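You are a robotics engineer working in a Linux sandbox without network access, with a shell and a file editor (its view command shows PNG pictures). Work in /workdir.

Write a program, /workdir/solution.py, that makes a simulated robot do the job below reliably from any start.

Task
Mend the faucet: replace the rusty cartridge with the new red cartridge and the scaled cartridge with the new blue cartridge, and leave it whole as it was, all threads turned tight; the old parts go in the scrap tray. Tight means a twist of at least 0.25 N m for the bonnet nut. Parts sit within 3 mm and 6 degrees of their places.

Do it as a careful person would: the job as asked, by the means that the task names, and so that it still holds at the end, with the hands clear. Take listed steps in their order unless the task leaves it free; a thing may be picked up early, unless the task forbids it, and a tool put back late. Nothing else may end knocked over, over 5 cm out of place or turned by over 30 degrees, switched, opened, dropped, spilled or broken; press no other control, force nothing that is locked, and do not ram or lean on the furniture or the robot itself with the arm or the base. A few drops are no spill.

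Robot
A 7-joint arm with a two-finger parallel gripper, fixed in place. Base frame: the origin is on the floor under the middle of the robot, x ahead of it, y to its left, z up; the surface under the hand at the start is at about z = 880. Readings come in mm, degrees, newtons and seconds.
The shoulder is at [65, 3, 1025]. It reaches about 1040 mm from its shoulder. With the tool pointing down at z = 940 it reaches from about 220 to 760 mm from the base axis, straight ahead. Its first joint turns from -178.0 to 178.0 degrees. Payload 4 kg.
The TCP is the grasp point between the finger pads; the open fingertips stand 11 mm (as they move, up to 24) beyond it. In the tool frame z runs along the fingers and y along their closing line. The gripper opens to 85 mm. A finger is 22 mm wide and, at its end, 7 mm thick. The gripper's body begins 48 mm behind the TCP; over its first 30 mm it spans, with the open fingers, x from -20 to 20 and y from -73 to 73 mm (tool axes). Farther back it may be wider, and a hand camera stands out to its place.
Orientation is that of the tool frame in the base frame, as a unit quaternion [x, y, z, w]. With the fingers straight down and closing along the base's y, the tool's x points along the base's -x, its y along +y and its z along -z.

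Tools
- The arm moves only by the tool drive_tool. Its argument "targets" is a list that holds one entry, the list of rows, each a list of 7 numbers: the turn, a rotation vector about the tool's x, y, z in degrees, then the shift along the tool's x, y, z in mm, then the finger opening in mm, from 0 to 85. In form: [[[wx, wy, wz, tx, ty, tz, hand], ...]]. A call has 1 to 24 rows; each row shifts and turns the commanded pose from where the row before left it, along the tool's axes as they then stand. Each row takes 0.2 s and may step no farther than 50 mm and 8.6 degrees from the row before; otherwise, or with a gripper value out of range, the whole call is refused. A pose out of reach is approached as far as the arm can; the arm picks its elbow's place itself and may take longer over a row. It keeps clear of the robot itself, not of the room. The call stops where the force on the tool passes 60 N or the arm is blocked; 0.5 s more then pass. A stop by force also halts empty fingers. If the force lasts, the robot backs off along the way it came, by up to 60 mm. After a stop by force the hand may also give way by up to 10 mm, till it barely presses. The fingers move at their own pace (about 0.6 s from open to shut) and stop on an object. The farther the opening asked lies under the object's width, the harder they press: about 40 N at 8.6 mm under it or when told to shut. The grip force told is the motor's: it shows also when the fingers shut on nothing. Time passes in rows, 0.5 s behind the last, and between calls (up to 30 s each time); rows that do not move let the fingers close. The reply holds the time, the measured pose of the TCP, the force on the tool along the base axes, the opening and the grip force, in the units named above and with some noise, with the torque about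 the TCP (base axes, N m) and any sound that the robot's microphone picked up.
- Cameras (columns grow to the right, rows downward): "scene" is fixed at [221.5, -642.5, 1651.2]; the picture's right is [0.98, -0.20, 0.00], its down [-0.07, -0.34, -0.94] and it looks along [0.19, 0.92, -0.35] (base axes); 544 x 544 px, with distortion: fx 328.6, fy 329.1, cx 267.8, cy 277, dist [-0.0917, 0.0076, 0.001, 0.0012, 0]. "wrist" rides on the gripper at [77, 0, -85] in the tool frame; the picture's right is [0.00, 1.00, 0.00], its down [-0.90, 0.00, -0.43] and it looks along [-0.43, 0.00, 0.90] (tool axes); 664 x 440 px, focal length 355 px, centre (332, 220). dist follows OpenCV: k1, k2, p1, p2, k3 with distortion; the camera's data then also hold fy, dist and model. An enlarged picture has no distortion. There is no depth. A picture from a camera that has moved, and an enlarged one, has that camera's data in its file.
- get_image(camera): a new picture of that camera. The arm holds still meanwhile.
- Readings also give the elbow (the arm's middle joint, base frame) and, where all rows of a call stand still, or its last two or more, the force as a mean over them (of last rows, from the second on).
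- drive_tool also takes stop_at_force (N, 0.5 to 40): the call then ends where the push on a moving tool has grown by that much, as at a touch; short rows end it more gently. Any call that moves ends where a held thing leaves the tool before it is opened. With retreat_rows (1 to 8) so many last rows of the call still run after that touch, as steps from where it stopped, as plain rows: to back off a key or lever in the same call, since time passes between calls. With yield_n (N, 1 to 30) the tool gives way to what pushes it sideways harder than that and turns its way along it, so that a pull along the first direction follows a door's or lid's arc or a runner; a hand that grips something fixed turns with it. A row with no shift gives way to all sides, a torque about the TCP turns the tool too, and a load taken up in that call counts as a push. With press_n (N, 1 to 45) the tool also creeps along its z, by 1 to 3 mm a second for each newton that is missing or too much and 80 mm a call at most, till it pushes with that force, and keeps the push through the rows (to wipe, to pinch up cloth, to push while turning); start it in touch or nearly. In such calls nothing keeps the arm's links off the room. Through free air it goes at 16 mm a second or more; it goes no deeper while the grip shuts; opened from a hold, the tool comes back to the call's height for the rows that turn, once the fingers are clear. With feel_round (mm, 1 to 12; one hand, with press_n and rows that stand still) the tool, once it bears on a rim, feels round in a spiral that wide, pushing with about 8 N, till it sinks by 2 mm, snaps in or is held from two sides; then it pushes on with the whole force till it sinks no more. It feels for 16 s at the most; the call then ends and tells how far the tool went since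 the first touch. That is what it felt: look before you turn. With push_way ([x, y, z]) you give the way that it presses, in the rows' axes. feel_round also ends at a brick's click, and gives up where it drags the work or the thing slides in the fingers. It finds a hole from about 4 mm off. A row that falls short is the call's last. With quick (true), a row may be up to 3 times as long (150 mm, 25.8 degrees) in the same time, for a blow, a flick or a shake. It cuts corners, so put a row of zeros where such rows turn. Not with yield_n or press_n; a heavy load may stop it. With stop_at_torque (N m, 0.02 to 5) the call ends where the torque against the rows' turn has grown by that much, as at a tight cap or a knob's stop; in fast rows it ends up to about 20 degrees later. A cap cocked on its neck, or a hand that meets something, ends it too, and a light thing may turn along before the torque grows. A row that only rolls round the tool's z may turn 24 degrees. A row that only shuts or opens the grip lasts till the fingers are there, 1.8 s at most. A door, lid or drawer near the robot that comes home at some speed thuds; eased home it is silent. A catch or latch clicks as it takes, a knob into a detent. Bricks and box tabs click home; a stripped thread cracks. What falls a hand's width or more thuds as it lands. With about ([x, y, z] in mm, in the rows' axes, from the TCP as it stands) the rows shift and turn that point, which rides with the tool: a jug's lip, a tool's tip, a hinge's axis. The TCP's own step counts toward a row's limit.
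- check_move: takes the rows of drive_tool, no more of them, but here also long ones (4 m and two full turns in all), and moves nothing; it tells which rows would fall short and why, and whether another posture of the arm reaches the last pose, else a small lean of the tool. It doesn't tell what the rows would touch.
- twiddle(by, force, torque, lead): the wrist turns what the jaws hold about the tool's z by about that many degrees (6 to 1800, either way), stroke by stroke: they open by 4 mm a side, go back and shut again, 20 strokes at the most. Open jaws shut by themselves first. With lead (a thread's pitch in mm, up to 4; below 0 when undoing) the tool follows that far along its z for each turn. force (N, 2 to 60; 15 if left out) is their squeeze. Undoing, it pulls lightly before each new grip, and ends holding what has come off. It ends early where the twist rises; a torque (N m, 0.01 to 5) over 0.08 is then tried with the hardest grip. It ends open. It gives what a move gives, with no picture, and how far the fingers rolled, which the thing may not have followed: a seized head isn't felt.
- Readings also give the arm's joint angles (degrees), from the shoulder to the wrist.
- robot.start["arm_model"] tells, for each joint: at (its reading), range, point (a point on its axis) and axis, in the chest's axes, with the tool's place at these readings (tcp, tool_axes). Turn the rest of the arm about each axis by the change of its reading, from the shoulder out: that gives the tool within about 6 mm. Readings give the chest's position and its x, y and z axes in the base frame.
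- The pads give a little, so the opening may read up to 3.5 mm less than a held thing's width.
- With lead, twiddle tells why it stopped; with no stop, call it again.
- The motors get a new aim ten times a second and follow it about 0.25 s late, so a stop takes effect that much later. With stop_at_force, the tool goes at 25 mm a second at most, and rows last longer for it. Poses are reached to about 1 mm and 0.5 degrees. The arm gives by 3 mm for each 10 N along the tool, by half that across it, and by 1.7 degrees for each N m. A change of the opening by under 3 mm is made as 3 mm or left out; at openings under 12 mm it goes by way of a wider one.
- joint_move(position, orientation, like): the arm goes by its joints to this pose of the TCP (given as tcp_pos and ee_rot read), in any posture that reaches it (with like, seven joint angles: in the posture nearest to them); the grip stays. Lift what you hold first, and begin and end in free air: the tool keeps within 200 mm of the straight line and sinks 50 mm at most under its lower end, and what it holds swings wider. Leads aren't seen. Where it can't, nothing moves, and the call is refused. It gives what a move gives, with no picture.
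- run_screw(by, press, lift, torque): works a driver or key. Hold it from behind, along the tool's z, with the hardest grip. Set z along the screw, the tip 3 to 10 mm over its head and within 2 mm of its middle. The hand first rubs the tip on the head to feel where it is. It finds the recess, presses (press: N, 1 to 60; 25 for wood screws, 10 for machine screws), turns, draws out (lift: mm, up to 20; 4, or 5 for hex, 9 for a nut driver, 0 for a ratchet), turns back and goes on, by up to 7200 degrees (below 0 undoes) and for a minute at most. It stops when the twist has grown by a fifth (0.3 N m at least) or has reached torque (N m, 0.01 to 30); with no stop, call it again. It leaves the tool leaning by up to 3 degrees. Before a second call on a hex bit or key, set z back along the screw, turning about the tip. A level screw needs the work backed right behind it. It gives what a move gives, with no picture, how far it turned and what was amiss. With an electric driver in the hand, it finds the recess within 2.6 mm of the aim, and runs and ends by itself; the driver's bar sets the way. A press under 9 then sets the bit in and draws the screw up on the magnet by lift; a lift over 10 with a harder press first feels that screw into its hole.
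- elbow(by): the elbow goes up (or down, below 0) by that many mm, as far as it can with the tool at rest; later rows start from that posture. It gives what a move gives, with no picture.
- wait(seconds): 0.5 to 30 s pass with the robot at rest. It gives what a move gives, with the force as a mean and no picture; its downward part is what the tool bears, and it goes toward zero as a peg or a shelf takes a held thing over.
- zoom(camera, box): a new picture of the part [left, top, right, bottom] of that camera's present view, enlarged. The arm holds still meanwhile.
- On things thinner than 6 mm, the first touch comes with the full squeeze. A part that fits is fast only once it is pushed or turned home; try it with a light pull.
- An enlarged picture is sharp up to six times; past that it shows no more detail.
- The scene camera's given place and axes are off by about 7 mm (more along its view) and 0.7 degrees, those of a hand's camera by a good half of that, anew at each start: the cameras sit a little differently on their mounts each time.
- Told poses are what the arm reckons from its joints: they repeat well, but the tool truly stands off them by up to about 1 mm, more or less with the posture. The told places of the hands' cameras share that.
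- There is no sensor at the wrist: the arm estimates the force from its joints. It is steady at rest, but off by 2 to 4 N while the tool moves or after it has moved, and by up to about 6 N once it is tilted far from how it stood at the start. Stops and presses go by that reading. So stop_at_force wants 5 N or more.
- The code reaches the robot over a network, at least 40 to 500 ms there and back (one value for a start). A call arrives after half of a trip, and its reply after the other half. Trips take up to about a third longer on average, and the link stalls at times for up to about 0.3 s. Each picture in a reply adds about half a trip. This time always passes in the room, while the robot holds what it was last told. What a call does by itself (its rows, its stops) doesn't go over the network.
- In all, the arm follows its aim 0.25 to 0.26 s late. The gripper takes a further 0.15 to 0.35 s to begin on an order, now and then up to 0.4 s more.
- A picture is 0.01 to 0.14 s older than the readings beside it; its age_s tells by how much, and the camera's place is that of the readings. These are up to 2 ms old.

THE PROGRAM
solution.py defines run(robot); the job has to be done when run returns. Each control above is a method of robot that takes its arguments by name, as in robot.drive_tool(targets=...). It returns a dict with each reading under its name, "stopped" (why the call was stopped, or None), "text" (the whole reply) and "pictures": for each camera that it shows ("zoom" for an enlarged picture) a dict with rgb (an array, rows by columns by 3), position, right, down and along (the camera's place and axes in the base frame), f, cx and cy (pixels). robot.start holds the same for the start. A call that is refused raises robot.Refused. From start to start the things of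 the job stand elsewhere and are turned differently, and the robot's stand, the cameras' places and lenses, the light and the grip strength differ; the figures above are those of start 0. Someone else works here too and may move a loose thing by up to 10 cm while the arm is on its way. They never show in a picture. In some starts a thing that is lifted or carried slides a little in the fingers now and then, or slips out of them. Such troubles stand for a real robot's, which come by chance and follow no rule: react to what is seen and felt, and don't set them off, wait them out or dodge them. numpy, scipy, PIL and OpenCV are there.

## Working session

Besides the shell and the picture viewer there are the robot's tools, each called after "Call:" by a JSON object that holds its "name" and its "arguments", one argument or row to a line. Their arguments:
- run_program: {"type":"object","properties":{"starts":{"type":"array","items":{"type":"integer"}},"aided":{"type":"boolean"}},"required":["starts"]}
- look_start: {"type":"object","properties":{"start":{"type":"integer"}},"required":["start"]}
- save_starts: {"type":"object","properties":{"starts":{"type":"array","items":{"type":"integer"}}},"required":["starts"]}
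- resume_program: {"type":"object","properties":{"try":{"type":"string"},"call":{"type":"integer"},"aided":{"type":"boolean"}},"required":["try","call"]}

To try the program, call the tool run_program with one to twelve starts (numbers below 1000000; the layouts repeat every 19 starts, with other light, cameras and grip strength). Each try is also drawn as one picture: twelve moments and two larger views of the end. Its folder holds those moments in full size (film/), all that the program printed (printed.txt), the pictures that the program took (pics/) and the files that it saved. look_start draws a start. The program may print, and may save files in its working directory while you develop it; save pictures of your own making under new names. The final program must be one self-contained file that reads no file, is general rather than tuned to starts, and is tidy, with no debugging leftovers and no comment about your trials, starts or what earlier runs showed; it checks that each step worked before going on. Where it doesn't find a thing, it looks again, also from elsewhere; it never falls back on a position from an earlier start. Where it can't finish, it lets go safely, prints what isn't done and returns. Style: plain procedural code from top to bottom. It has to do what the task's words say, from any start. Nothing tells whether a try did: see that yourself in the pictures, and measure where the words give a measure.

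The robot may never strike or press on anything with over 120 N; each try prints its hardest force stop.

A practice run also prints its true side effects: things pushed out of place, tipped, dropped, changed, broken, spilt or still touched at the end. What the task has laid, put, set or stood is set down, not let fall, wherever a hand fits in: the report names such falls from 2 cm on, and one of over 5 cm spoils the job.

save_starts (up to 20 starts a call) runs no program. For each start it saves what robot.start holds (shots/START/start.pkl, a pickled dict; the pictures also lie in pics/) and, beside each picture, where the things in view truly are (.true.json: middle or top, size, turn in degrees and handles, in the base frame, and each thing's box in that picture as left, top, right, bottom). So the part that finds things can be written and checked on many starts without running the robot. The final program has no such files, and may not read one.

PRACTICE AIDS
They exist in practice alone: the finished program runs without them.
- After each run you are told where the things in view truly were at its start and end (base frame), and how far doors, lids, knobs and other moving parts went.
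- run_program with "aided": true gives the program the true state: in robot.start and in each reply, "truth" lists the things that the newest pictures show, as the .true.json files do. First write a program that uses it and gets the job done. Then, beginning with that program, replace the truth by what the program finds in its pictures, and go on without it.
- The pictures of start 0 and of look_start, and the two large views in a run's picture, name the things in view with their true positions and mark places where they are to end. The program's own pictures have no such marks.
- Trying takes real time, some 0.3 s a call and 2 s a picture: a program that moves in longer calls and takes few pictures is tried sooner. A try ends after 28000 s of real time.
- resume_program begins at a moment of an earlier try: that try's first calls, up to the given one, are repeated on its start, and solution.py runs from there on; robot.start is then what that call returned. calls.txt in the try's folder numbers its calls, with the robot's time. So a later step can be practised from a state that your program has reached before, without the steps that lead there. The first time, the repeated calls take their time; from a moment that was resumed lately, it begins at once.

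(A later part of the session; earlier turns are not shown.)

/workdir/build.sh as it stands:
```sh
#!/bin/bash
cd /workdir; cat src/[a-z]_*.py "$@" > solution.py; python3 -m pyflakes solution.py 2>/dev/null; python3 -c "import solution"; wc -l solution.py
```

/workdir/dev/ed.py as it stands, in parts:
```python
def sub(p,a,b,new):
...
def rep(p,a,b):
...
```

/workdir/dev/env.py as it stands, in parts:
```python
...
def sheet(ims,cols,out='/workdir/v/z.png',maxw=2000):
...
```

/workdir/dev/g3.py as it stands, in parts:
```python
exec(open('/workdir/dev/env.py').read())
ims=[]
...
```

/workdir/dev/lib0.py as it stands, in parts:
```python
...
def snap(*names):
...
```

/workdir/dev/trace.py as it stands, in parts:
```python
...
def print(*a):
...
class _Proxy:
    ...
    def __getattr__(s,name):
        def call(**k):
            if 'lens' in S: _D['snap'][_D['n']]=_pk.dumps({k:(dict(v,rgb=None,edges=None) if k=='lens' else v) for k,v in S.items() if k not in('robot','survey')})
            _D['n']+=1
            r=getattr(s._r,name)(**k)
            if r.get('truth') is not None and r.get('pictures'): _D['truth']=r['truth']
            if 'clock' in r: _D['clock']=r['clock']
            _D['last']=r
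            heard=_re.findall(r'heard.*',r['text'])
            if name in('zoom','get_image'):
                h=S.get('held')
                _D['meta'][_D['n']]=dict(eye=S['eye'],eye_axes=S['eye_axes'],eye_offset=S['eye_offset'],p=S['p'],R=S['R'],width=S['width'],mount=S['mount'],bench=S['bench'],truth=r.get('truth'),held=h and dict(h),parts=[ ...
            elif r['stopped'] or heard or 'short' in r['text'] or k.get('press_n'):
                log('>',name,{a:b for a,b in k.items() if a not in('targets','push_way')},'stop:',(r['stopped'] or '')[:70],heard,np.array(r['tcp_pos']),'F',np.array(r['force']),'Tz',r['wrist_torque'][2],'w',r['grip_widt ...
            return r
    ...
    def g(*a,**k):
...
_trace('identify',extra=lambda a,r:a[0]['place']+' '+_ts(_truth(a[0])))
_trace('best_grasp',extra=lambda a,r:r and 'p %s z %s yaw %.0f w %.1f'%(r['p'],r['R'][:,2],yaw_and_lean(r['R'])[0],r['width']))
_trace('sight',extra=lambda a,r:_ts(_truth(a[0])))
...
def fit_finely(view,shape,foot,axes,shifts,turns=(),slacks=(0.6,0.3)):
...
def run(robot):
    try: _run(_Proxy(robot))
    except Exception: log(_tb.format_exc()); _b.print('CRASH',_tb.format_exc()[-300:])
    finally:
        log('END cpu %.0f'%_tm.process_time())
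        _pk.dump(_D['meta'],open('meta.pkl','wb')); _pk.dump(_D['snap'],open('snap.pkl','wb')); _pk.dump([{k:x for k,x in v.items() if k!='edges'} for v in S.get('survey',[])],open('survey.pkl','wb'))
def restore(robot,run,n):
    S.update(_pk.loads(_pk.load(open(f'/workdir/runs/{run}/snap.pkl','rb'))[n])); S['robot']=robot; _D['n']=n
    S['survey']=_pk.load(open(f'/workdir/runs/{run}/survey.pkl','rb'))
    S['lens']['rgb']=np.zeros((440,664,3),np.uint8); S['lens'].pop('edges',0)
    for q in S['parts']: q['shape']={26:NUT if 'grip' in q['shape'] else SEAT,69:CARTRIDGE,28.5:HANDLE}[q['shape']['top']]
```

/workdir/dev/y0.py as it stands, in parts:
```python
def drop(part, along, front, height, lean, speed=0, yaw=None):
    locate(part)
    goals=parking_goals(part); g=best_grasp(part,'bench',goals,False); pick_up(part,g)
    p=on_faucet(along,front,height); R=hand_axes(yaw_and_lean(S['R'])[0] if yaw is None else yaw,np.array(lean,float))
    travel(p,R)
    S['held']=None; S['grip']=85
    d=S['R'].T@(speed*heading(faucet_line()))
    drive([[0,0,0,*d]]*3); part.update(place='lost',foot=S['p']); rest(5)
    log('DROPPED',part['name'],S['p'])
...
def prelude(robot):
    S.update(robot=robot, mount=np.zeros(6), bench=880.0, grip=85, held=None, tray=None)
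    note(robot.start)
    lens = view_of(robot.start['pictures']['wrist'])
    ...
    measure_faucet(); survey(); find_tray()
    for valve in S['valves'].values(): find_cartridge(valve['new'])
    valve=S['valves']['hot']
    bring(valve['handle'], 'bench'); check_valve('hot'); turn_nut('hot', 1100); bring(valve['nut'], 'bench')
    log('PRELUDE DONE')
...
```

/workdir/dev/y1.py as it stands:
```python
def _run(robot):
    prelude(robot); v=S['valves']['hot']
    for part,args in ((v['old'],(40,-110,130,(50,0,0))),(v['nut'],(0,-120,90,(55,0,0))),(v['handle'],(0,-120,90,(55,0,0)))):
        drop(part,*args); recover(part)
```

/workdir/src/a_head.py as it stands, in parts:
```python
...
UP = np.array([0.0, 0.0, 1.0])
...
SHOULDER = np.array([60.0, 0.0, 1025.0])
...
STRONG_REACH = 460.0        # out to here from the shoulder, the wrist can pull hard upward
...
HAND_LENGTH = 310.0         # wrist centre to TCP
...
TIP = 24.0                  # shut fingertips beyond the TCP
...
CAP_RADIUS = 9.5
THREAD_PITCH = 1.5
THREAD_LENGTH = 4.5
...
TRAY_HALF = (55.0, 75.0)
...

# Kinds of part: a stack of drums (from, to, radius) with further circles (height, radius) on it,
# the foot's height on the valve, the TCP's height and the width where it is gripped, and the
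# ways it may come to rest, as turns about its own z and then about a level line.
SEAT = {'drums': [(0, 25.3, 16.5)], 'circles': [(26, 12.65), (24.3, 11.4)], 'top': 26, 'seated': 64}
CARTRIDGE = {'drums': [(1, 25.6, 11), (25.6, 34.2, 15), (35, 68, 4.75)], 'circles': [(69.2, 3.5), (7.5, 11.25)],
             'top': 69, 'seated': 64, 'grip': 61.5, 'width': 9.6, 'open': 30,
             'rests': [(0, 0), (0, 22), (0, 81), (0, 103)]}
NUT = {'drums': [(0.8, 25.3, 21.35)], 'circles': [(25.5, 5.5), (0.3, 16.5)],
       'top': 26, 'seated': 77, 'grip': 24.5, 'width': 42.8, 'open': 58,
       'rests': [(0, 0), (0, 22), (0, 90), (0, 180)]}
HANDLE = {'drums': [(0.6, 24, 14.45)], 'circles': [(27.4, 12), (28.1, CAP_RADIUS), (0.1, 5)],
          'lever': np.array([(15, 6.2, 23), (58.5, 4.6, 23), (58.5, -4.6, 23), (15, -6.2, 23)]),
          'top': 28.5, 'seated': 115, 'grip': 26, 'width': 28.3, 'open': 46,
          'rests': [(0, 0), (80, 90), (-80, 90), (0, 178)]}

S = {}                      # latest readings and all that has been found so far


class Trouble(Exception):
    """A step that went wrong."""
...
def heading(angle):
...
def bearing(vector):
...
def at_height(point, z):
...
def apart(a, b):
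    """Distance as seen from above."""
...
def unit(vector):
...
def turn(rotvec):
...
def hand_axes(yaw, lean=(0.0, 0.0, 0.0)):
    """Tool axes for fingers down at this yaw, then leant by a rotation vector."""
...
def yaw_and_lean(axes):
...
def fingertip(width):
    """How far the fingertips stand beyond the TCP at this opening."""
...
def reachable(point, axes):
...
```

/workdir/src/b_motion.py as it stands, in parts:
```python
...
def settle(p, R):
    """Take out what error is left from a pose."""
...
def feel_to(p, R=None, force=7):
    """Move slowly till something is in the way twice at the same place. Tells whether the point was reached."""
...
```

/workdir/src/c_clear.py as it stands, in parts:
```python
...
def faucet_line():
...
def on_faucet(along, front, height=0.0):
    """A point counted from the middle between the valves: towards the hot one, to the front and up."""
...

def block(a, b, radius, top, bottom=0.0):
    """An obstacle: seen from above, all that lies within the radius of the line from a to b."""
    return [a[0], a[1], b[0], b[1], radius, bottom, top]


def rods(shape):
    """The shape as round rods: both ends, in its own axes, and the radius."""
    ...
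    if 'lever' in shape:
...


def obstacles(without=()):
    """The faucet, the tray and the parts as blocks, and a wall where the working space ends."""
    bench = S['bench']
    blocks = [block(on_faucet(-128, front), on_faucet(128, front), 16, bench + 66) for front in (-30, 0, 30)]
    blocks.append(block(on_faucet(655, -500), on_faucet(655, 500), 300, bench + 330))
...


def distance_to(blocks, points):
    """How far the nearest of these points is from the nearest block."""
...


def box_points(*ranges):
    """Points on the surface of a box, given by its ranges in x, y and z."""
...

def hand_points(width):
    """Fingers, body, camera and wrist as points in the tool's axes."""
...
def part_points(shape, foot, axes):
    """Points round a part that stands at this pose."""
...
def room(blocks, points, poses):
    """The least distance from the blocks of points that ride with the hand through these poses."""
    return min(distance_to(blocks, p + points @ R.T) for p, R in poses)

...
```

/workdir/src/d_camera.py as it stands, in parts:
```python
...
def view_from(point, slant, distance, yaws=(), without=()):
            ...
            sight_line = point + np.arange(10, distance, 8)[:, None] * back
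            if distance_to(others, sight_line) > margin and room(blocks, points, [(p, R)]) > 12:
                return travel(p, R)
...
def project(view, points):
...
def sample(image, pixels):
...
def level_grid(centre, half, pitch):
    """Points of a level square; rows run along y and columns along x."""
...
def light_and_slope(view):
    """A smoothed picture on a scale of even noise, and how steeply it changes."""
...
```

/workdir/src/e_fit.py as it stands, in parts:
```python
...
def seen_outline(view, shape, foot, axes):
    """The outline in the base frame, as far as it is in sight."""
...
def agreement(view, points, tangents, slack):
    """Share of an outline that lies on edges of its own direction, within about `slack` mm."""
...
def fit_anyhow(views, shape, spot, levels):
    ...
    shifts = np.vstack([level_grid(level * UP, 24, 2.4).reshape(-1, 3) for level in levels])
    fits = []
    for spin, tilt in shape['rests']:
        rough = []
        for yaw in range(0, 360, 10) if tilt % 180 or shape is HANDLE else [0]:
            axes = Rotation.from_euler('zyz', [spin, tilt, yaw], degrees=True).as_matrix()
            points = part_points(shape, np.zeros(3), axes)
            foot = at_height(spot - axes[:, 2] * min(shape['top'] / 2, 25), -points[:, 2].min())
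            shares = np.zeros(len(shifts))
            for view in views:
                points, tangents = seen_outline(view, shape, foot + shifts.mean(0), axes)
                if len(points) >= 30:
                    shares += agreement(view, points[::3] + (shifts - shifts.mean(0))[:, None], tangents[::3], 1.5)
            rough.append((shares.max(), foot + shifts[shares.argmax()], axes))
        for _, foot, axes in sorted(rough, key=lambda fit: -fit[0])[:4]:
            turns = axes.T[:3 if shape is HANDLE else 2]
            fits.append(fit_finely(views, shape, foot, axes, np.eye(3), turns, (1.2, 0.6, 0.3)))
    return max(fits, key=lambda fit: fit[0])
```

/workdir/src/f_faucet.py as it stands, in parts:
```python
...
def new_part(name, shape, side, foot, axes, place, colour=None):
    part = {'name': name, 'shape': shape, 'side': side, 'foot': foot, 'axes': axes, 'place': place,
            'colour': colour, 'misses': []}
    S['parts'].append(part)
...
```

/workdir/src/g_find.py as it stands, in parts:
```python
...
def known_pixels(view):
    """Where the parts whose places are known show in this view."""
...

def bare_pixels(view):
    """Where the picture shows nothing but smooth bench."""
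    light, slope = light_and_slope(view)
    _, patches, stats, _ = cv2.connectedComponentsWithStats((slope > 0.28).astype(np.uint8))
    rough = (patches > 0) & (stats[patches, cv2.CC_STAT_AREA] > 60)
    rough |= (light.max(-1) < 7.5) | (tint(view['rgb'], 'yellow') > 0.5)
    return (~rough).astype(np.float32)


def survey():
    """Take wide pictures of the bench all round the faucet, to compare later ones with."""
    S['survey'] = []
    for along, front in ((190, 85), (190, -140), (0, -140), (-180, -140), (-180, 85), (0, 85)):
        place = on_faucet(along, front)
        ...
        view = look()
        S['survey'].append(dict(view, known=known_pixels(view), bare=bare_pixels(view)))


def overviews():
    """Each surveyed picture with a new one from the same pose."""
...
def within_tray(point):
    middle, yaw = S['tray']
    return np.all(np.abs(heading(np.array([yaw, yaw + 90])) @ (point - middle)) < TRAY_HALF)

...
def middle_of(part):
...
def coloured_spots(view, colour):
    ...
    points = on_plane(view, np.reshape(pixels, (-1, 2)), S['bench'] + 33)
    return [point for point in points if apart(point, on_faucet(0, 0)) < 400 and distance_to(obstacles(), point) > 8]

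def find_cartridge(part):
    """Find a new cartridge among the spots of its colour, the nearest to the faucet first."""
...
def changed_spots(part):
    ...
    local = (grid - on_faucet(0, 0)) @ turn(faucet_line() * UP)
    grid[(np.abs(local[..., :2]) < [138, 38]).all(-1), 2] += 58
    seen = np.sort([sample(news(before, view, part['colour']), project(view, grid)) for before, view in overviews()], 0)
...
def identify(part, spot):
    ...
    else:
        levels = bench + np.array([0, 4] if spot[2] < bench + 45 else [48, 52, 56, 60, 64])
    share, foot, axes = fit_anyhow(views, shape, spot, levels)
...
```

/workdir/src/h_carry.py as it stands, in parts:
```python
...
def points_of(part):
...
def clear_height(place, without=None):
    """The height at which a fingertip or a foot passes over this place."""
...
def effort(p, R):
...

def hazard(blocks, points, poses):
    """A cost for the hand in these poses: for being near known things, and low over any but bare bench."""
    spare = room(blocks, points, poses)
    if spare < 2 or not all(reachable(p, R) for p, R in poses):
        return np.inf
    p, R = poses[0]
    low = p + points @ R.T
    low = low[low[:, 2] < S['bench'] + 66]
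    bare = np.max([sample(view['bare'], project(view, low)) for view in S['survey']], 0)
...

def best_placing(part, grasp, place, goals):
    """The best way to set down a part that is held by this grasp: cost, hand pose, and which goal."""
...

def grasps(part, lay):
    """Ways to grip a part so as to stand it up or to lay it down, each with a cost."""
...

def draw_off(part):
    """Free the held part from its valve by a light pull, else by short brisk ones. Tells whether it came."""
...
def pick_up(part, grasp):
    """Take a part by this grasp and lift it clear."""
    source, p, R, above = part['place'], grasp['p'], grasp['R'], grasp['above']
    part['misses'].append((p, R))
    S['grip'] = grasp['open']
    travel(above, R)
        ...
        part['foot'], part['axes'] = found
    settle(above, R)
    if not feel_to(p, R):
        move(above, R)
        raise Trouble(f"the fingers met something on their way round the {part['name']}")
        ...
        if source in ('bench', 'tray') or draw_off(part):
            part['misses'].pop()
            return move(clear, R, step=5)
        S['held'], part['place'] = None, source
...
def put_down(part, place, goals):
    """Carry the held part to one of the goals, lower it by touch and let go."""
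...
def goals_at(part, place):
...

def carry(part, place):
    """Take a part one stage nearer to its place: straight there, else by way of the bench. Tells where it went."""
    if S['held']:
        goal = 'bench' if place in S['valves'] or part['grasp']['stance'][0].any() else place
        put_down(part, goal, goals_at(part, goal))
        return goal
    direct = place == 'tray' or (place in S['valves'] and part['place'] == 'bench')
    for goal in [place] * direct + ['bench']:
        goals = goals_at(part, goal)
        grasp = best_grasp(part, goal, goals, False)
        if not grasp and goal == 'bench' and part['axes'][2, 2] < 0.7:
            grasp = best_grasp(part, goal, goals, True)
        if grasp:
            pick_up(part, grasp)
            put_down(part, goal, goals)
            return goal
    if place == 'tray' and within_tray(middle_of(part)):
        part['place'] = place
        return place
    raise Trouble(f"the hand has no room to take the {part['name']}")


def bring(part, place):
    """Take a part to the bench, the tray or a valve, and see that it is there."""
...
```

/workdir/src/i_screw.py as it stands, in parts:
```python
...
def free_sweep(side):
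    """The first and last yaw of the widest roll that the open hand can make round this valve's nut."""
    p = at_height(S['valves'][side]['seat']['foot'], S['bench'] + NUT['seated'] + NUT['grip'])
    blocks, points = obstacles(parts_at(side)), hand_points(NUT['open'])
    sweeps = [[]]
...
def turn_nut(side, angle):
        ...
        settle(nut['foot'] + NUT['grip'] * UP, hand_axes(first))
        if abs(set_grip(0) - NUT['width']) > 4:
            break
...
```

View /workdir/v/y.png

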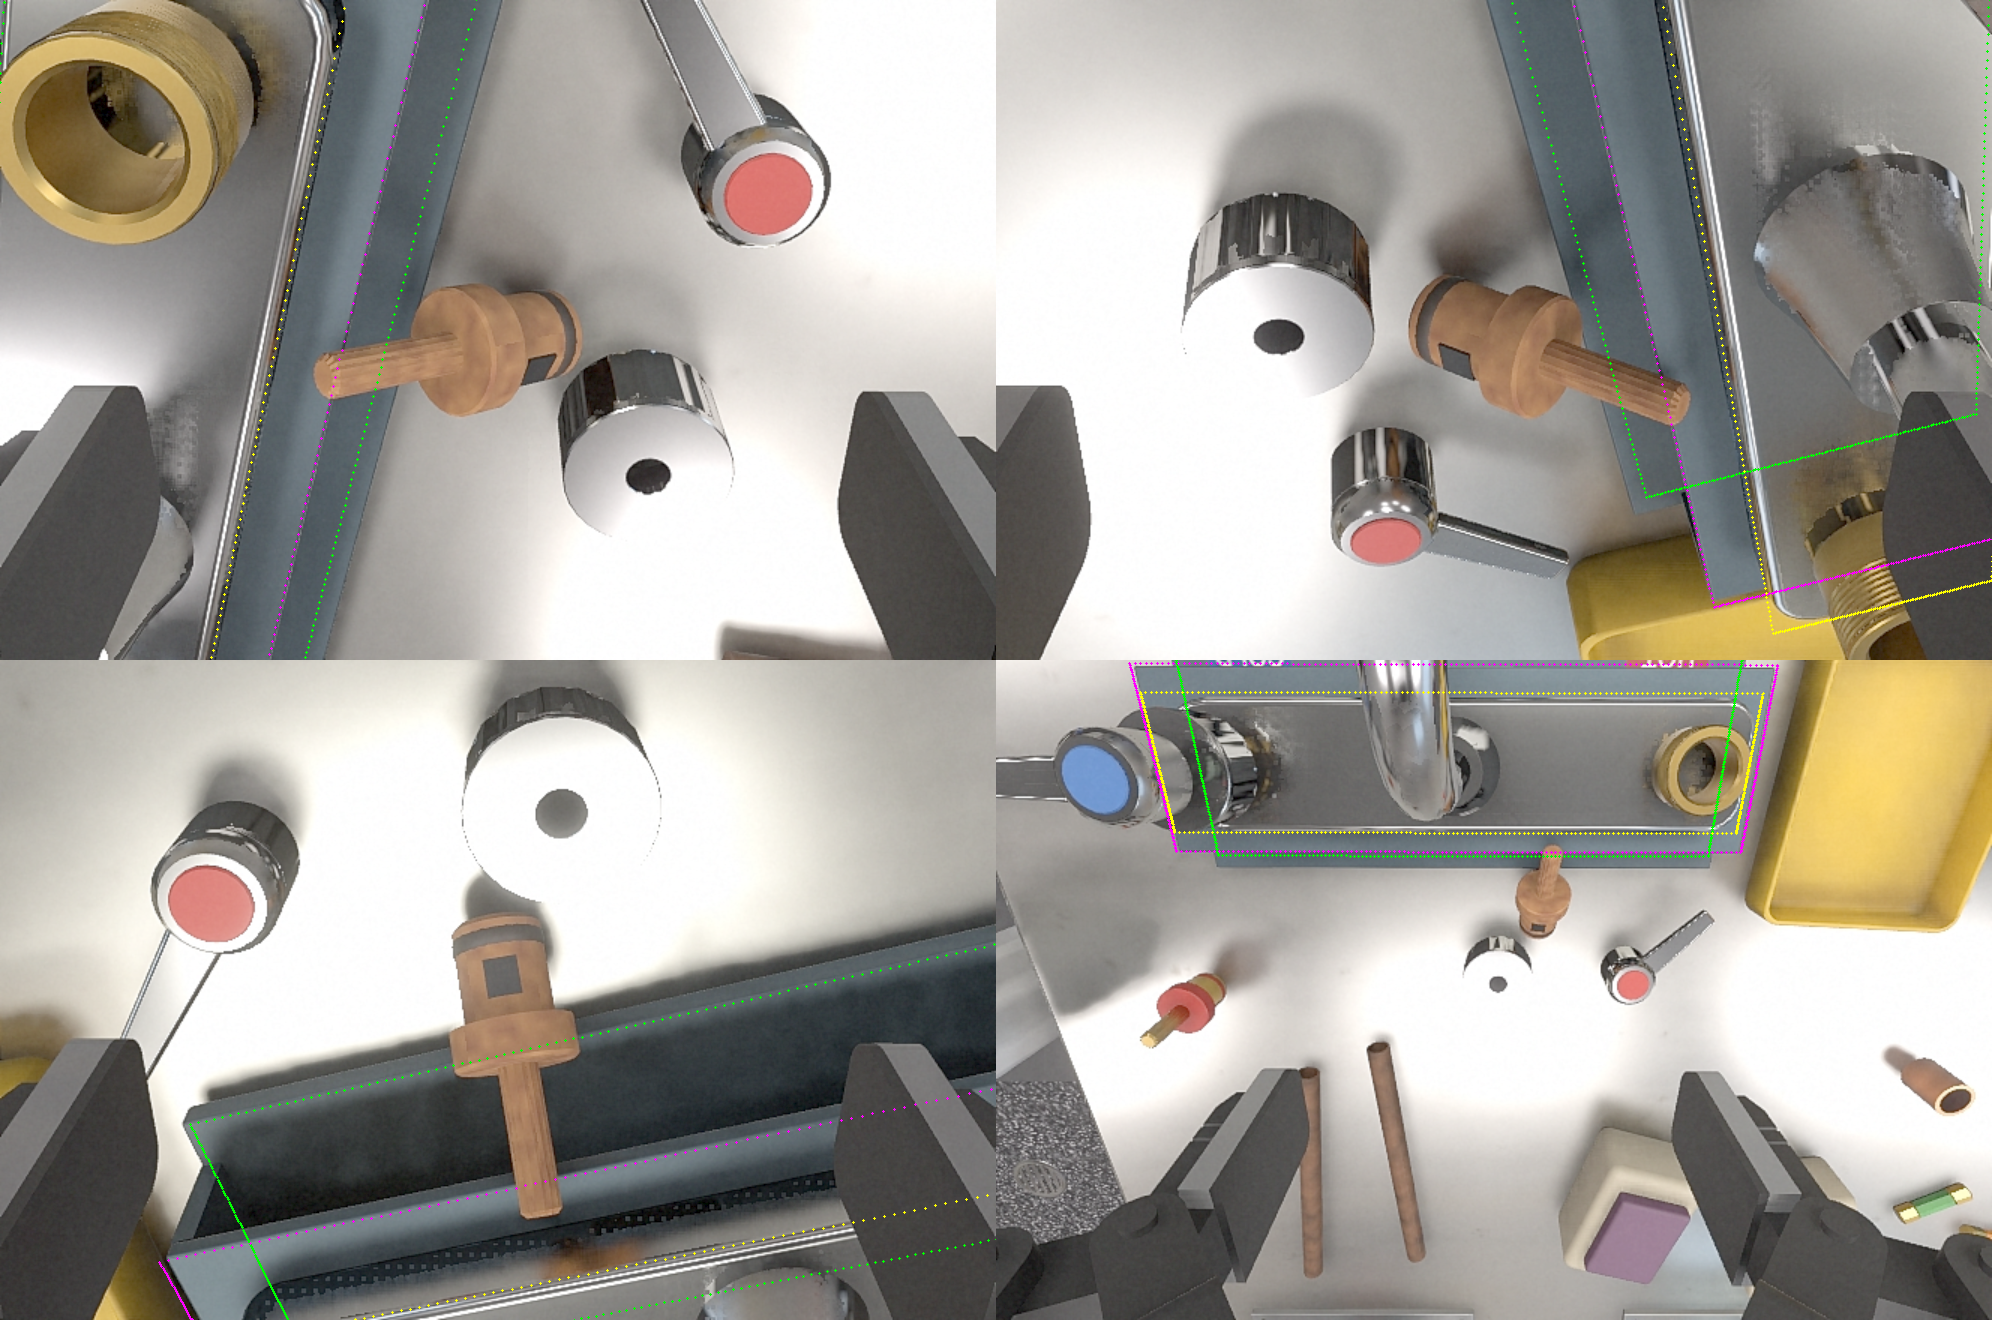

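View /workdir/v/z.png

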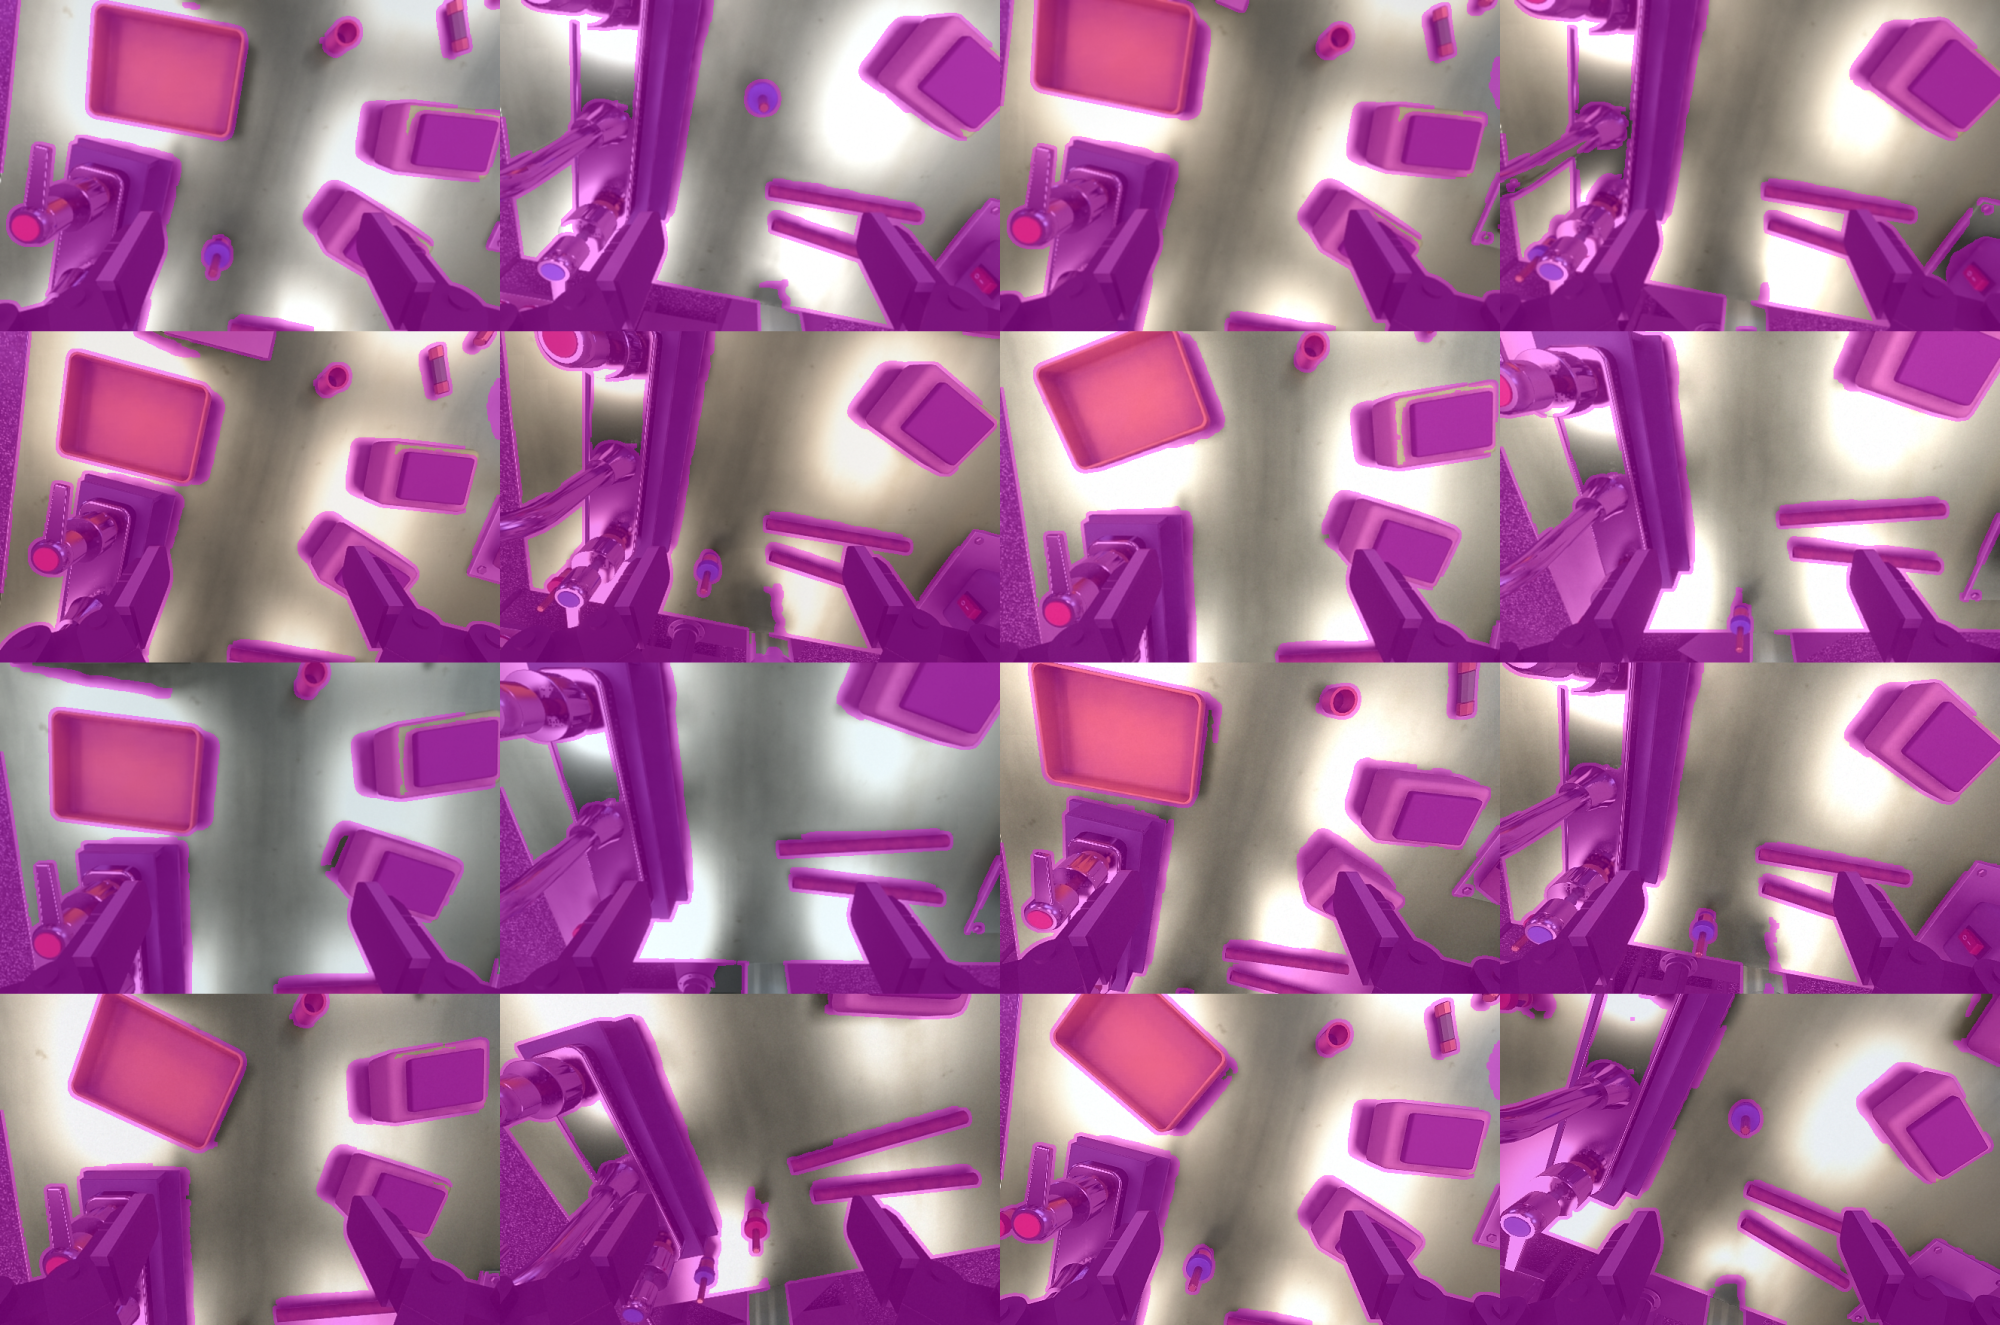

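```bash
cd /workdir; cat > /tmp/p4.py <<'E'
exec(open('dev/ed.py').read())
sub('src/a_head.py',"# Kinds of part","S = {}",'''# Kinds of part: a stack of drums (from, to, radius) with further circles (height, radius) on it,
# the foot's height on the valve, where it can be gripped (the TCP's height, the width there), and
# the ways it may come to rest (a turn about its own z, then a tilt).
SEAT = {'drums': [(0, 25.3, 16.5)], 'circles': [(26, 12.65), (24.3, 11.4)], 'top': 26, 'seated': 64}
CARTRIDGE = {'drums': [(1, 25.6, 11), (25.6, 34.2, 15), (35, 68, 4.75)], 'circles': [(69.2, 3.5), (7.5, 11.25)],
             'top': 69, 'seated': 64, 'grips': [(61.5, 9.6), (30, 30)],
             'rests': [(0, tilt) for tilt in (0, 20, 40, 60, 81, 100, 120, 140)]}
NUT = {'drums': [(0.8, 25.3, 21.35)], 'circles': [(25.5, 5.5), (0.3, 16.5)],
       'top': 26, 'seated': 77, 'grips': [(NUT_GRIP, NUT_WIDTH)],
       'rests': [(0, tilt) for tilt in (0, 20, 40, 70, 90, 110, 140, 160, 180)]}
HANDLE = {'drums': [(0.6, 24, 14.45)], 'circles': [(27.4, 12), (28.1, CAP_RADIUS), (0.1, 5)],
          'lever': np.array([(15, 6.2, 23), (58.5, 4.6, 23), (58.5, -4.6, 23), (15, -6.2, 23)]),
          'top': 28.5, 'seated': 115, 'grips': [(26, 28.3)],
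          'rests': [(0, 0), (0, 20), (90, 20), (180, 20), (-90, 20), (80, 90), (-80, 90), (105, 90), (-105, 90),
                    (0, 155), (0, 178)]}

''')
rep('src/a_head.py',"THREAD_PITCH = 1.5","STAND = ((140, 56, 6), (140, 40, 46), (126, 29, 62))        # its plates: half length, half width, height\nNUT_WIDTH = 42.8\nNUT_GRIP = 24.5             # the TCP over the nut's foot\nNUT_OPENING = 58.0\nTHREAD_PITCH = 1.5")
s=open('src/i_screw.py').read().replace("NUT['grip']","NUT_GRIP").replace("NUT['open']","NUT_OPENING").replace("NUT['width']","NUT_WIDTH"); open('src/i_screw.py','w').write(s)
sub('src/c_clear.py',"def block","def rods",'''def block(a, b, radius, top, bottom=0.0, half_width=0.0):
    """An obstacle: seen from above, all that lies within the radius of a strip from a to b."""
    along = heading(bearing(b - a))
    return [*(a + b)[:2] / 2, *along[:2], apart(a, b) / 2, half_width, radius, bottom, top]


''')
rep('src/c_clear.py',"[block(on_faucet(-128, front), on_faucet(128, front), 16, bench + 66) for front in (-30, 0, 30)]","[block(on_faucet(2 - half, 0), on_faucet(half - 2, 0), 2, bench + top, 0, wide - 2) for half, wide, top in STAND]")
sub('src/c_clear.py',"def distance_to","def box_points",'''def distances(blocks, points):
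    """How far each of these points is from the nearest block."""
    x, y, z = np.moveaxis(np.asarray(points, np.float32)[..., None], -2, 0)
    middle_x, middle_y, cos, sin, half_length, half_width, radius, bottom, top = blocks.T
    x, y = x - middle_x, y - middle_y
    along, across = np.abs(x * cos + y * sin) - half_length, np.abs(y * cos - x * sin) - half_width
    beside = np.hypot(np.maximum(along, 0), np.maximum(across, 0)) - radius
    over = np.maximum(bottom - z, z - top)
    return np.where((beside > 0) & (over > 0), np.hypot(beside, over), np.maximum(beside, over)).min(-1)


''')
rep('src/c_clear.py',"min(distance_to(blocks, p + points @ R.T) for p, R in poses)","min(float(distances(blocks, p + points @ R.T).min()) for p, R in poses)")
rep('src/d_camera.py',"distance_to(others, sight_line) >","distances(others, sight_line).min() >")
rep('src/g_find.py',"distance_to(obstacles(), point) > 8","distances(obstacles(), point) > 8")
rep('src/g_find.py',"distance_to(blocks,","distances(blocks,")
sub('src/g_find.py',"def bare_pixels","def survey",'''def bare_pixels(view):
    """Where the picture shows bare bench: wide, smooth stretches of one hue."""
    light, slope = light_and_slope(view)
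    _, patches, stats, _ = cv2.connectedComponentsWithStats((slope > 0.28).astype(np.uint8))
    rough = ((patches > 0) & (stats[patches, cv2.CC_STAT_AREA] > 60)) | (light.max(-1) < 7.5)
    hue, unclipped = light / light.mean(-1, keepdims=True), light.max(-1) < 15.6
    usual = np.median(hue[~rough & unclipped & (light.min(-1) > 9)], 0)
    rough |= unclipped & (np.linalg.norm(hue - usual, axis=-1) > 0.06)
    _, patches, stats, _ = cv2.connectedComponentsWithStats(cv2.erode((~rough).astype(np.uint8), np.ones((5, 5))))
    return ((patches > 0) & (stats[patches, cv2.CC_STAT_AREA] > 4000)).astype(np.float32)


''')
rep('src/g_find.py',"known=known_pixels(view), bare=bare_pixels(view))","known=known_pixels(view))")
rep('src/g_find.py',"def overviews():",'''def map_clutter():
    """Note how high other things stand on the bench: up to where some surveyed picture sees bare bench past them."""
    grid = level_grid(on_faucet(0, 0), 480, 4)
    bare = [bare_pixels(view) for view in S['survey']]
    solid, heights = (distances(obstacles(), grid + 2 * UP) > 14) & ~within_tray(grid), 0
    for height in range(2, 70, 8):
        for view, mask in zip(S['survey'], bare):
            solid &= sample(mask, project(view, grid + height * UP)) < 0.5
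        heights += np.float32(8) * solid
    S['clutter'] = (grid[0, 0], heights)


def clutter_under(points):
    """How many of these points are no higher than the things under them."""
    corner, heights = S['clutter']
    return np.sum(points[:, 2] < S['bench'] + sample(heights, (points - corner)[:, :2] / 4) - 1)


def overviews():''')
rep('src/g_find.py',"np.all(np.abs(heading(np.array([yaw, yaw + 90])) @ (point - middle)) < TRAY_HALF)","(np.abs((point - middle) @ heading(np.array([yaw, yaw + 90])).T) < TRAY_HALF).all(-1)")
rep('src/z_run.py',"""            find_cartridge(valve['new'])
""","""            find_cartridge(valve['new'])
        map_clutter()
""")
rep('dev/y0.py',"    valve=S['valves']['hot']\n","    map_clutter(); valve=S['valves']['hot']\n")
rep('dev/y0.py',"best_grasp(part,'bench',goals,False)","best_grasp(part,'bench',goals)")
rep('src/g_find.py',"np.array([0, 4] if spot[2] < bench + 45 else [48, 52, 56, 60, 64])","np.array([46, 50, 54, 58, 62] if spot[2] > bench + 45 else [4] if within_tray(spot) else [0])")
rep('src/g_find.py',"grid[(np.abs(local[..., :2]) < [138, 38]).all(-1), 2] += 58","grid[(np.abs(local[..., :2]) < STAND[1][:2]).all(-1), 2] += STAND[2][2] - 4")
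sub('src/e_fit.py',"    fits = []\n    for spin",None,'''    fits = []
    for spin, tilt in shape['rests']:
        rough = []
        for yaw in range(0, 360, 10) if tilt % 180 or shape is HANDLE else [0]:
            axes = Rotation.from_euler('zyz', [spin, tilt, yaw], degrees=True).as_matrix()
            points = part_points(shape, np.zeros(3), axes)
            foot = at_height(spot - axes[:, 2] * min(shape['top'] / 2, 25), -points[:, 2].min())
            shares = np.zeros(len(shifts))
            for view in views:
                points, tangents = seen_outline(view, shape, foot + shifts.mean(0), axes)
                if len(points) >= 30:
                    shares += agreement(view, points[::3] + (shifts - shifts.mean(0))[:, None], tangents[::3], 1.5)
            rough.append((shares.max(), foot + shifts[shares.argmax()], axes))
        fits += sorted(rough, key=lambda fit: -fit[0])[:3]
    fits = [fit_finely(views, shape, foot, axes, np.eye(3), axes.T[:3 if shape is HANDLE else 2], (1.2, 0.6, 0.3))
            for _, foot, axes in sorted(fits, key=lambda fit: -fit[0])[:14]]
    return max(fits, key=lambda fit: fit[0])


''')
sub('src/h_carry.py',"def hazard","def best_placing",'''def hazard(blocks, points, poses):
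    """A cost for the hand in these poses, for coming near things; without end if it cannot be there."""
    spare = room(blocks, points, poses) if all(reachable(p, R) for p, R in poses) else 0
    p, R = poses[0]
    return 150 * max(11 - spare, 0) + 200 * clutter_under(p + points @ R.T) if spare > 2 else np.inf


''')
sub('src/h_carry.py',"def grasps","def draw_off",'''def approaches(part):
    """Tool axes for gripping a part, each with the direction that is to end upward: its own z, or else its side."""
    axes = part['axes']
    axis = axes[:, 2]
    if abs(axis[2]) < 0.7:
        frames = [hand_axes(bearing(axis) + twist) for twist in (0, 180, 90, 270)]
    else:
        twists = (0, 180, 15, -15, 165, -165, 90, -90) if part['shape'] is HANDLE else range(0, 360, 10)
        frames = [axes @ turn([0 if axis[2] > 0 else 180, 0, 0]) @ hand_axes(twist) for twist in twists]
    for frame in frames:
        ups = [axis]
        if abs(axis[2]) < 0.7:
            ups.append(unit(UP - axis * axis[2]))
        elif axis[2] < 0 and (part['shape'] is not HANDLE or abs(frame[:, 1] @ axes[:, 0]) > 0.7):
            ups = [frame[:, 0], -frame[:, 0]]
        for pitch in range(-60, 61, 12):
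            R = frame @ turn([0, pitch, 0])
            yield from ((R, up) for up in ups if min(-R[2, 2], -R[:, 2] @ up) > 0.48 and abs(R[:, 1] @ up) < 0.3)


def grasps(part):
    """Ways to grip a part and then to stand it up or lay it down, each with a cost."""
    shape, foot, axes = part['shape'], part['foot'], part['axes']
    points, tilted = points_of(part), abs(axes[2, 2]) < 0.7
    for R, up in approaches(part):
        line, lay = R[:, 1], up @ axes[:, 2] < 0.5
        by_lever = shape is HANDLE and abs(line @ axes[:, 0]) > 0.7
        endwise = by_lever or abs(line @ axes[:, 2]) > 0.7
        stance = (np.zeros(3), np.eye(3))
        if lay:
            spot = points.mean(0) + ((points - points.mean(0)) @ up).min() * up
            stance = ((spot - foot) @ axes, axes.T @ np.column_stack([axes[:, 2], np.cross(up, axes[:, 2]), up]))
        leans = np.degrees(np.arccos(np.clip([-R[2, 2], -R[:, 2] @ up], -1, 1)))
        cost = 15 * leans.sum() + 20 * np.ptp(leans) + 2000 * abs(line[2]) + 1000 * endwise
        cost += lay * (2500 + 2000 * part['laid'])
        if shape is HANDLE and not endwise:
            cost += 1150 * abs(line @ axes[:, 0])
        for index, (height, width) in enumerate(shape['grips']):
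            p = foot + (height + 6 * (by_lever and tilted)) * axes[:, 2]
            if endwise:
                span = (points - p) @ line
                p, width = p + (span.min() + span.max()) / 2 * line, np.ptp(span)
            tips = np.array([(x, y, fingertip(width) - 0.5) for x in (-11, 11) for y in (-width / 2, width / 2)]) @ R.T
            for way in (UP, up):
                p = p + way * max((points @ way).min() + 1 - ((p + tips) @ way).min(), 0)
            grasp = {'p': p, 'R': R, 'hold': ((foot - p) @ R, R.T @ axes), 'stance': stance, 'width': width,
                     'plain': not (index or endwise or lay), 'lay': lay,
                     'spins': faucet_line() - 90 if lay and tilted else None}
            if shape is HANDLE and part['place'] in S['valves']:
                cost += 12 * max(apart(p - HAND_LENGTH * R[:, 2], SHOULDER) - STRONG_REACH, 0)
            for slack in (17, 8):
                yield cost + 600 * index + 60 * (17 - slack) + effort(p, R), dict(grasp, open=min(width + slack, 85))


def best_grasp(part, place, goals):
    """The plainest grasp that has room both here and at the goal, or None."""
    blocks, best = obstacles(beside(part)), (np.inf, None)
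    top = max(points_of(part)[:, 2].max() + 14, clear_height(part['place'], part))
    for cost, grasp in sorted(grasps(part), key=lambda option: option[0]):
        p, R = grasp['p'], grasp['R']
        cost += 1500 * sum(np.linalg.norm(p - q) < 12 and R[:, 2] @ Q[:, 2] > 0.95 and abs(R[:, 1] @ Q[:, 1]) > 0.9
                           for q, Q in part['misses'])
        if cost >= best[0] or not (grasp['plain'] or {place, part['place']}.isdisjoint(S['valves'])):
            continue
        grasp['above'] = above = at_height(p, top + TIP + 3)
        cost += hazard(blocks, hand_points(grasp['open']), [(p, R), ((p + above) / 2, R), (above, R)])
        if cost < best[0]:
            best = min(best, (cost + best_placing(part, grasp, place, goals)[0], grasp), key=lambda option: option[0])
    return best[1]


''')
rep('src/h_carry.py',"    part['misses'].append((p, R))\n","")
rep('src/h_carry.py',"    settle(above, R)\n    if not feel_to(p, R):","    settle(above, R)\n    part['misses'].append((p, R))\n    if not feel_to(p, R):")
rep('src/h_carry.py',"            part['misses'].pop()\n","            part.update(misses=[], laid=part['laid'] + grasp['lay'])\n")
rep('src/f_faucet.py',"'misses': []}","'misses': [], 'laid': 0}")
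sub('src/h_carry.py',"def carry","def bring",'''def carry(part, place):
    """Take a part one stage nearer to its place: straight there, else by way of the bench. Tells where it went."""
    if S['held']:
        goal = 'bench' if place in S['valves'] or part['grasp']['lay'] else place
        put_down(part, goal, goals_at(part, goal))
        return goal
    direct = part['place'] == 'bench' if place in S['valves'] else place == 'tray' and part['place'] != 'astray'
    for goal in [place] * direct + ['bench']:
        goals = goals_at(part, goal)
        grasp = best_grasp(part, goal, goals)
        if grasp:
            pick_up(part, grasp)
            put_down(part, goal, goals)
            return goal
    if place == 'tray' and within_tray(middle_of(part)):
        part['place'] = place
        return place
    raise Trouble(f"the hand has no room to take the {part['name']}")


''')
rep('dev/trace.py',"if 'grip' in q['shape']","if 'rests' in q['shape'] or 'grip' in q['shape']")
rep('dev/env.py',"if 'grip' in q['shape']","if 'rests' in q['shape'] or 'grip' in q['shape']")
rep('dev/trace.py',"if k not in('robot','survey')})","if k not in('robot','survey','clutter')})")
rep('dev/trace.py',"    for q in S['parts']: q['shape']=","    for q in S['parts']: q['shape']=")
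rep('dev/trace.py',"open('survey.pkl','wb'))","open('survey.pkl','wb')); _pk.dump(S.get('clutter'),open('clutter.pkl','wb'))")
rep('dev/trace.py',"    S['lens']['rgb']=np","    S['clutter']=_pk.load(open(f'/workdir/runs/{run}/clutter.pkl','rb'))\n    S['lens']['rgb']=np")
rep('dev/trace.py',"'p %s z %s yaw %.0f w %.1f'%(r['p'],r['R'][:,2],yaw_and_lean(r['R'])[0],r['width'])","'p %s z %s yaw %.0f w %.1f/%.0f lay %s'%(r['p'],r['R'][:,2],yaw_and_lean(r['R'])[0],r['width'],r['open'],r['lay'])")
E
python3 /tmp/p4.py; grep -n "distance_to\|'open'\]\|'grip'\]" src/*.py | grep -v "S\['grip'\]" ; touch /tmp/e; cat > dev/g5.py <<'E'
exec(open('/workdir/dev/env.py').read())
import time
def load(run,n):
    S.update(pickle.loads(pickle.load(open(f'/workdir/runs/{run}/snap.pkl','rb'))[n]))
    S['survey']=pickle.load(open(f'/workdir/runs/{run}/survey.pkl','rb'))
    for q in S['parts']: q['shape']={26:NUT if 'rests' in q['shape'] else SEAT,69:CARTRIDGE,28.5:HANDLE}[q['shape']['top']]; q.setdefault('laid',0)
if __name__=='__main__':
  ims=[]
  for run,n0,n in (('030_start14',100,251),('030_start10',100,257)):
    load(run,n0); t=time.time(); map_clutter(); print('map',time.time()-t)
    ims.append(cv2.resize(cv2.applyColorMap((S['clutter'][1]*3.5).astype(np.uint8),cv2.COLORMAP_VIRIDIS)[::-1,:,::-1],None,fx=3,fy=3))
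    load(run,n)
    goals=[(on_faucet(a,-120),s) for a in (-80,-70,-60) for s in range(0,360,15)]
    for q in S['parts']:
        if q['place'] in('astray','bench') or q['name']=='cold handle':
            t=time.time(); g=best_grasp(q,'bench',goals); print(q['name'],q['place'],'%.1fs'%(time.time()-t),g and (g['p'],g['R'][:,2],g['width'],g['open'],g['lay']))
  sheet(ims,2)
E
python3 dev/g5.py
```

```text
src/h_carry.py:33:    points, options = hand_points(grasp['open']), []
src/h_carry.py:111:        cost += hazard(blocks, hand_points(grasp['open']), [(p, R), ((p + above) / 2, R), (above, R)])
src/h_carry.py:157:    set_grip(grasp['open'])
src/h_carry.py:216:    set_grip(grasp['open'])
map 0.6960985660552979
rusty cartridge astray 0.2s (array([473.79, 107.88, 907.39]), array([ 0.01,  0.21, -0.98]), 30, 47, np.False_)
hot bonnet nut bench 0.1s (array([449.8 ,  54.82, 904.25]), array([ 0.,  0., -1.]), 42.8, 59.8, np.False_)
hot handle bench 0.1s (array([528.73,  54.21, 905.75]), array([ 0., -0., -1.]), 28.3, 36.3, np.False_)
red cartridge bench 0.2s (array([262.81,  39.79, 941.25]), array([ 0.,  0., -1.]), 9.6, 26.6, np.False_)
cold handle cold 0.0s (array([ 327.95,  174.57, 1020.75]), array([ 0.,  0., -1.]), 28.3, 45.3, np.False_)
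blue cartridge bench 0.3s (array([183.4 , 297.01, 941.25]), array([ 0.,  0., -1.]), 9.6, 26.6, np.False_)
map 0.6034770011901855
rusty cartridge astray 0.3s (array([ 372.  , -358.63,  904.96]), array([-0.14, -0.15, -0.98]), 30, 47, np.True_)
hot bonnet nut bench 0.1s (array([ 393.63, -244.15,  904.  ]), array([ 0.,  0., -1.]), 42.8, 59.8, np.False_)
hot handle bench 0.0s (array([ 449.86, -300.01,  905.5 ]), array([-0.,  0., -1.]), 28.3, 45.3, np.False_)
red cartridge bench 0.2s (array([450.06,  41.98, 941.  ]), array([ 0.,  0., -1.]), 9.6, 26.6, np.False_)
cold handle cold 0.0s (array([ 391.72,  -72.56, 1020.5 ]), array([ 0.,  0., -1.]), 28.3, 45.3, np.False_)
blue cartridge bench 0.3s (array([319.56, -23.44, 941.  ]), array([ 0.21,  0.  , -0.98]), 9.6, 26.6, np.False_)
```

View /workdir/v/z.png

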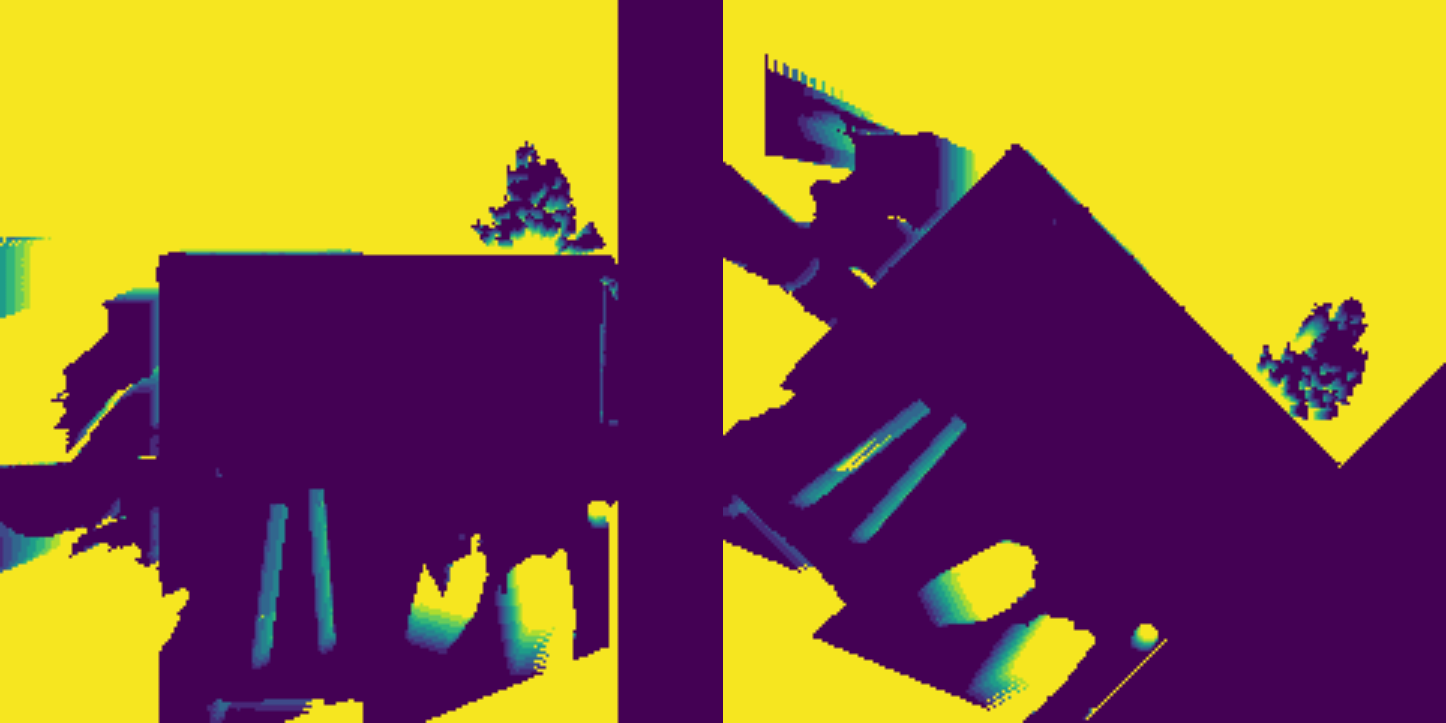

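```bash
cd /workdir; sed -i 's/axis=-1) > 0.06)/axis=-1) > 0.045)/' src/g_find.py; cat > dev/g6.py <<'E'
__name__='x'
exec(open('/workdir/dev/g5.py').read())
ims=[]
for run in ['030_start14','030_start10']+['028_start%d'%k for k in (9,11,12,13,15,16,17,18)]:
    S.update(pickle.loads(pickle.load(open(f'/workdir/runs/{run}/snap.pkl','rb'))[110]))
    S['survey']=[v if isinstance(v,dict) else v[1] for v in pickle.load(open(f'/workdir/runs/{run}/survey.pkl','rb'))]
    map_clutter()
    ims.append(cv2.resize(cv2.applyColorMap((S['clutter'][1]*3.5).astype(np.uint8),cv2.COLORMAP_VIRIDIS)[::-1,:,::-1],None,fx=1.5,fy=1.5))
sheet(ims,5)
E
python3 dev/g6.py; ./build.sh dev/trace.py dev/y0.py dev/y1.py
```

```text
1735 solution.py
```

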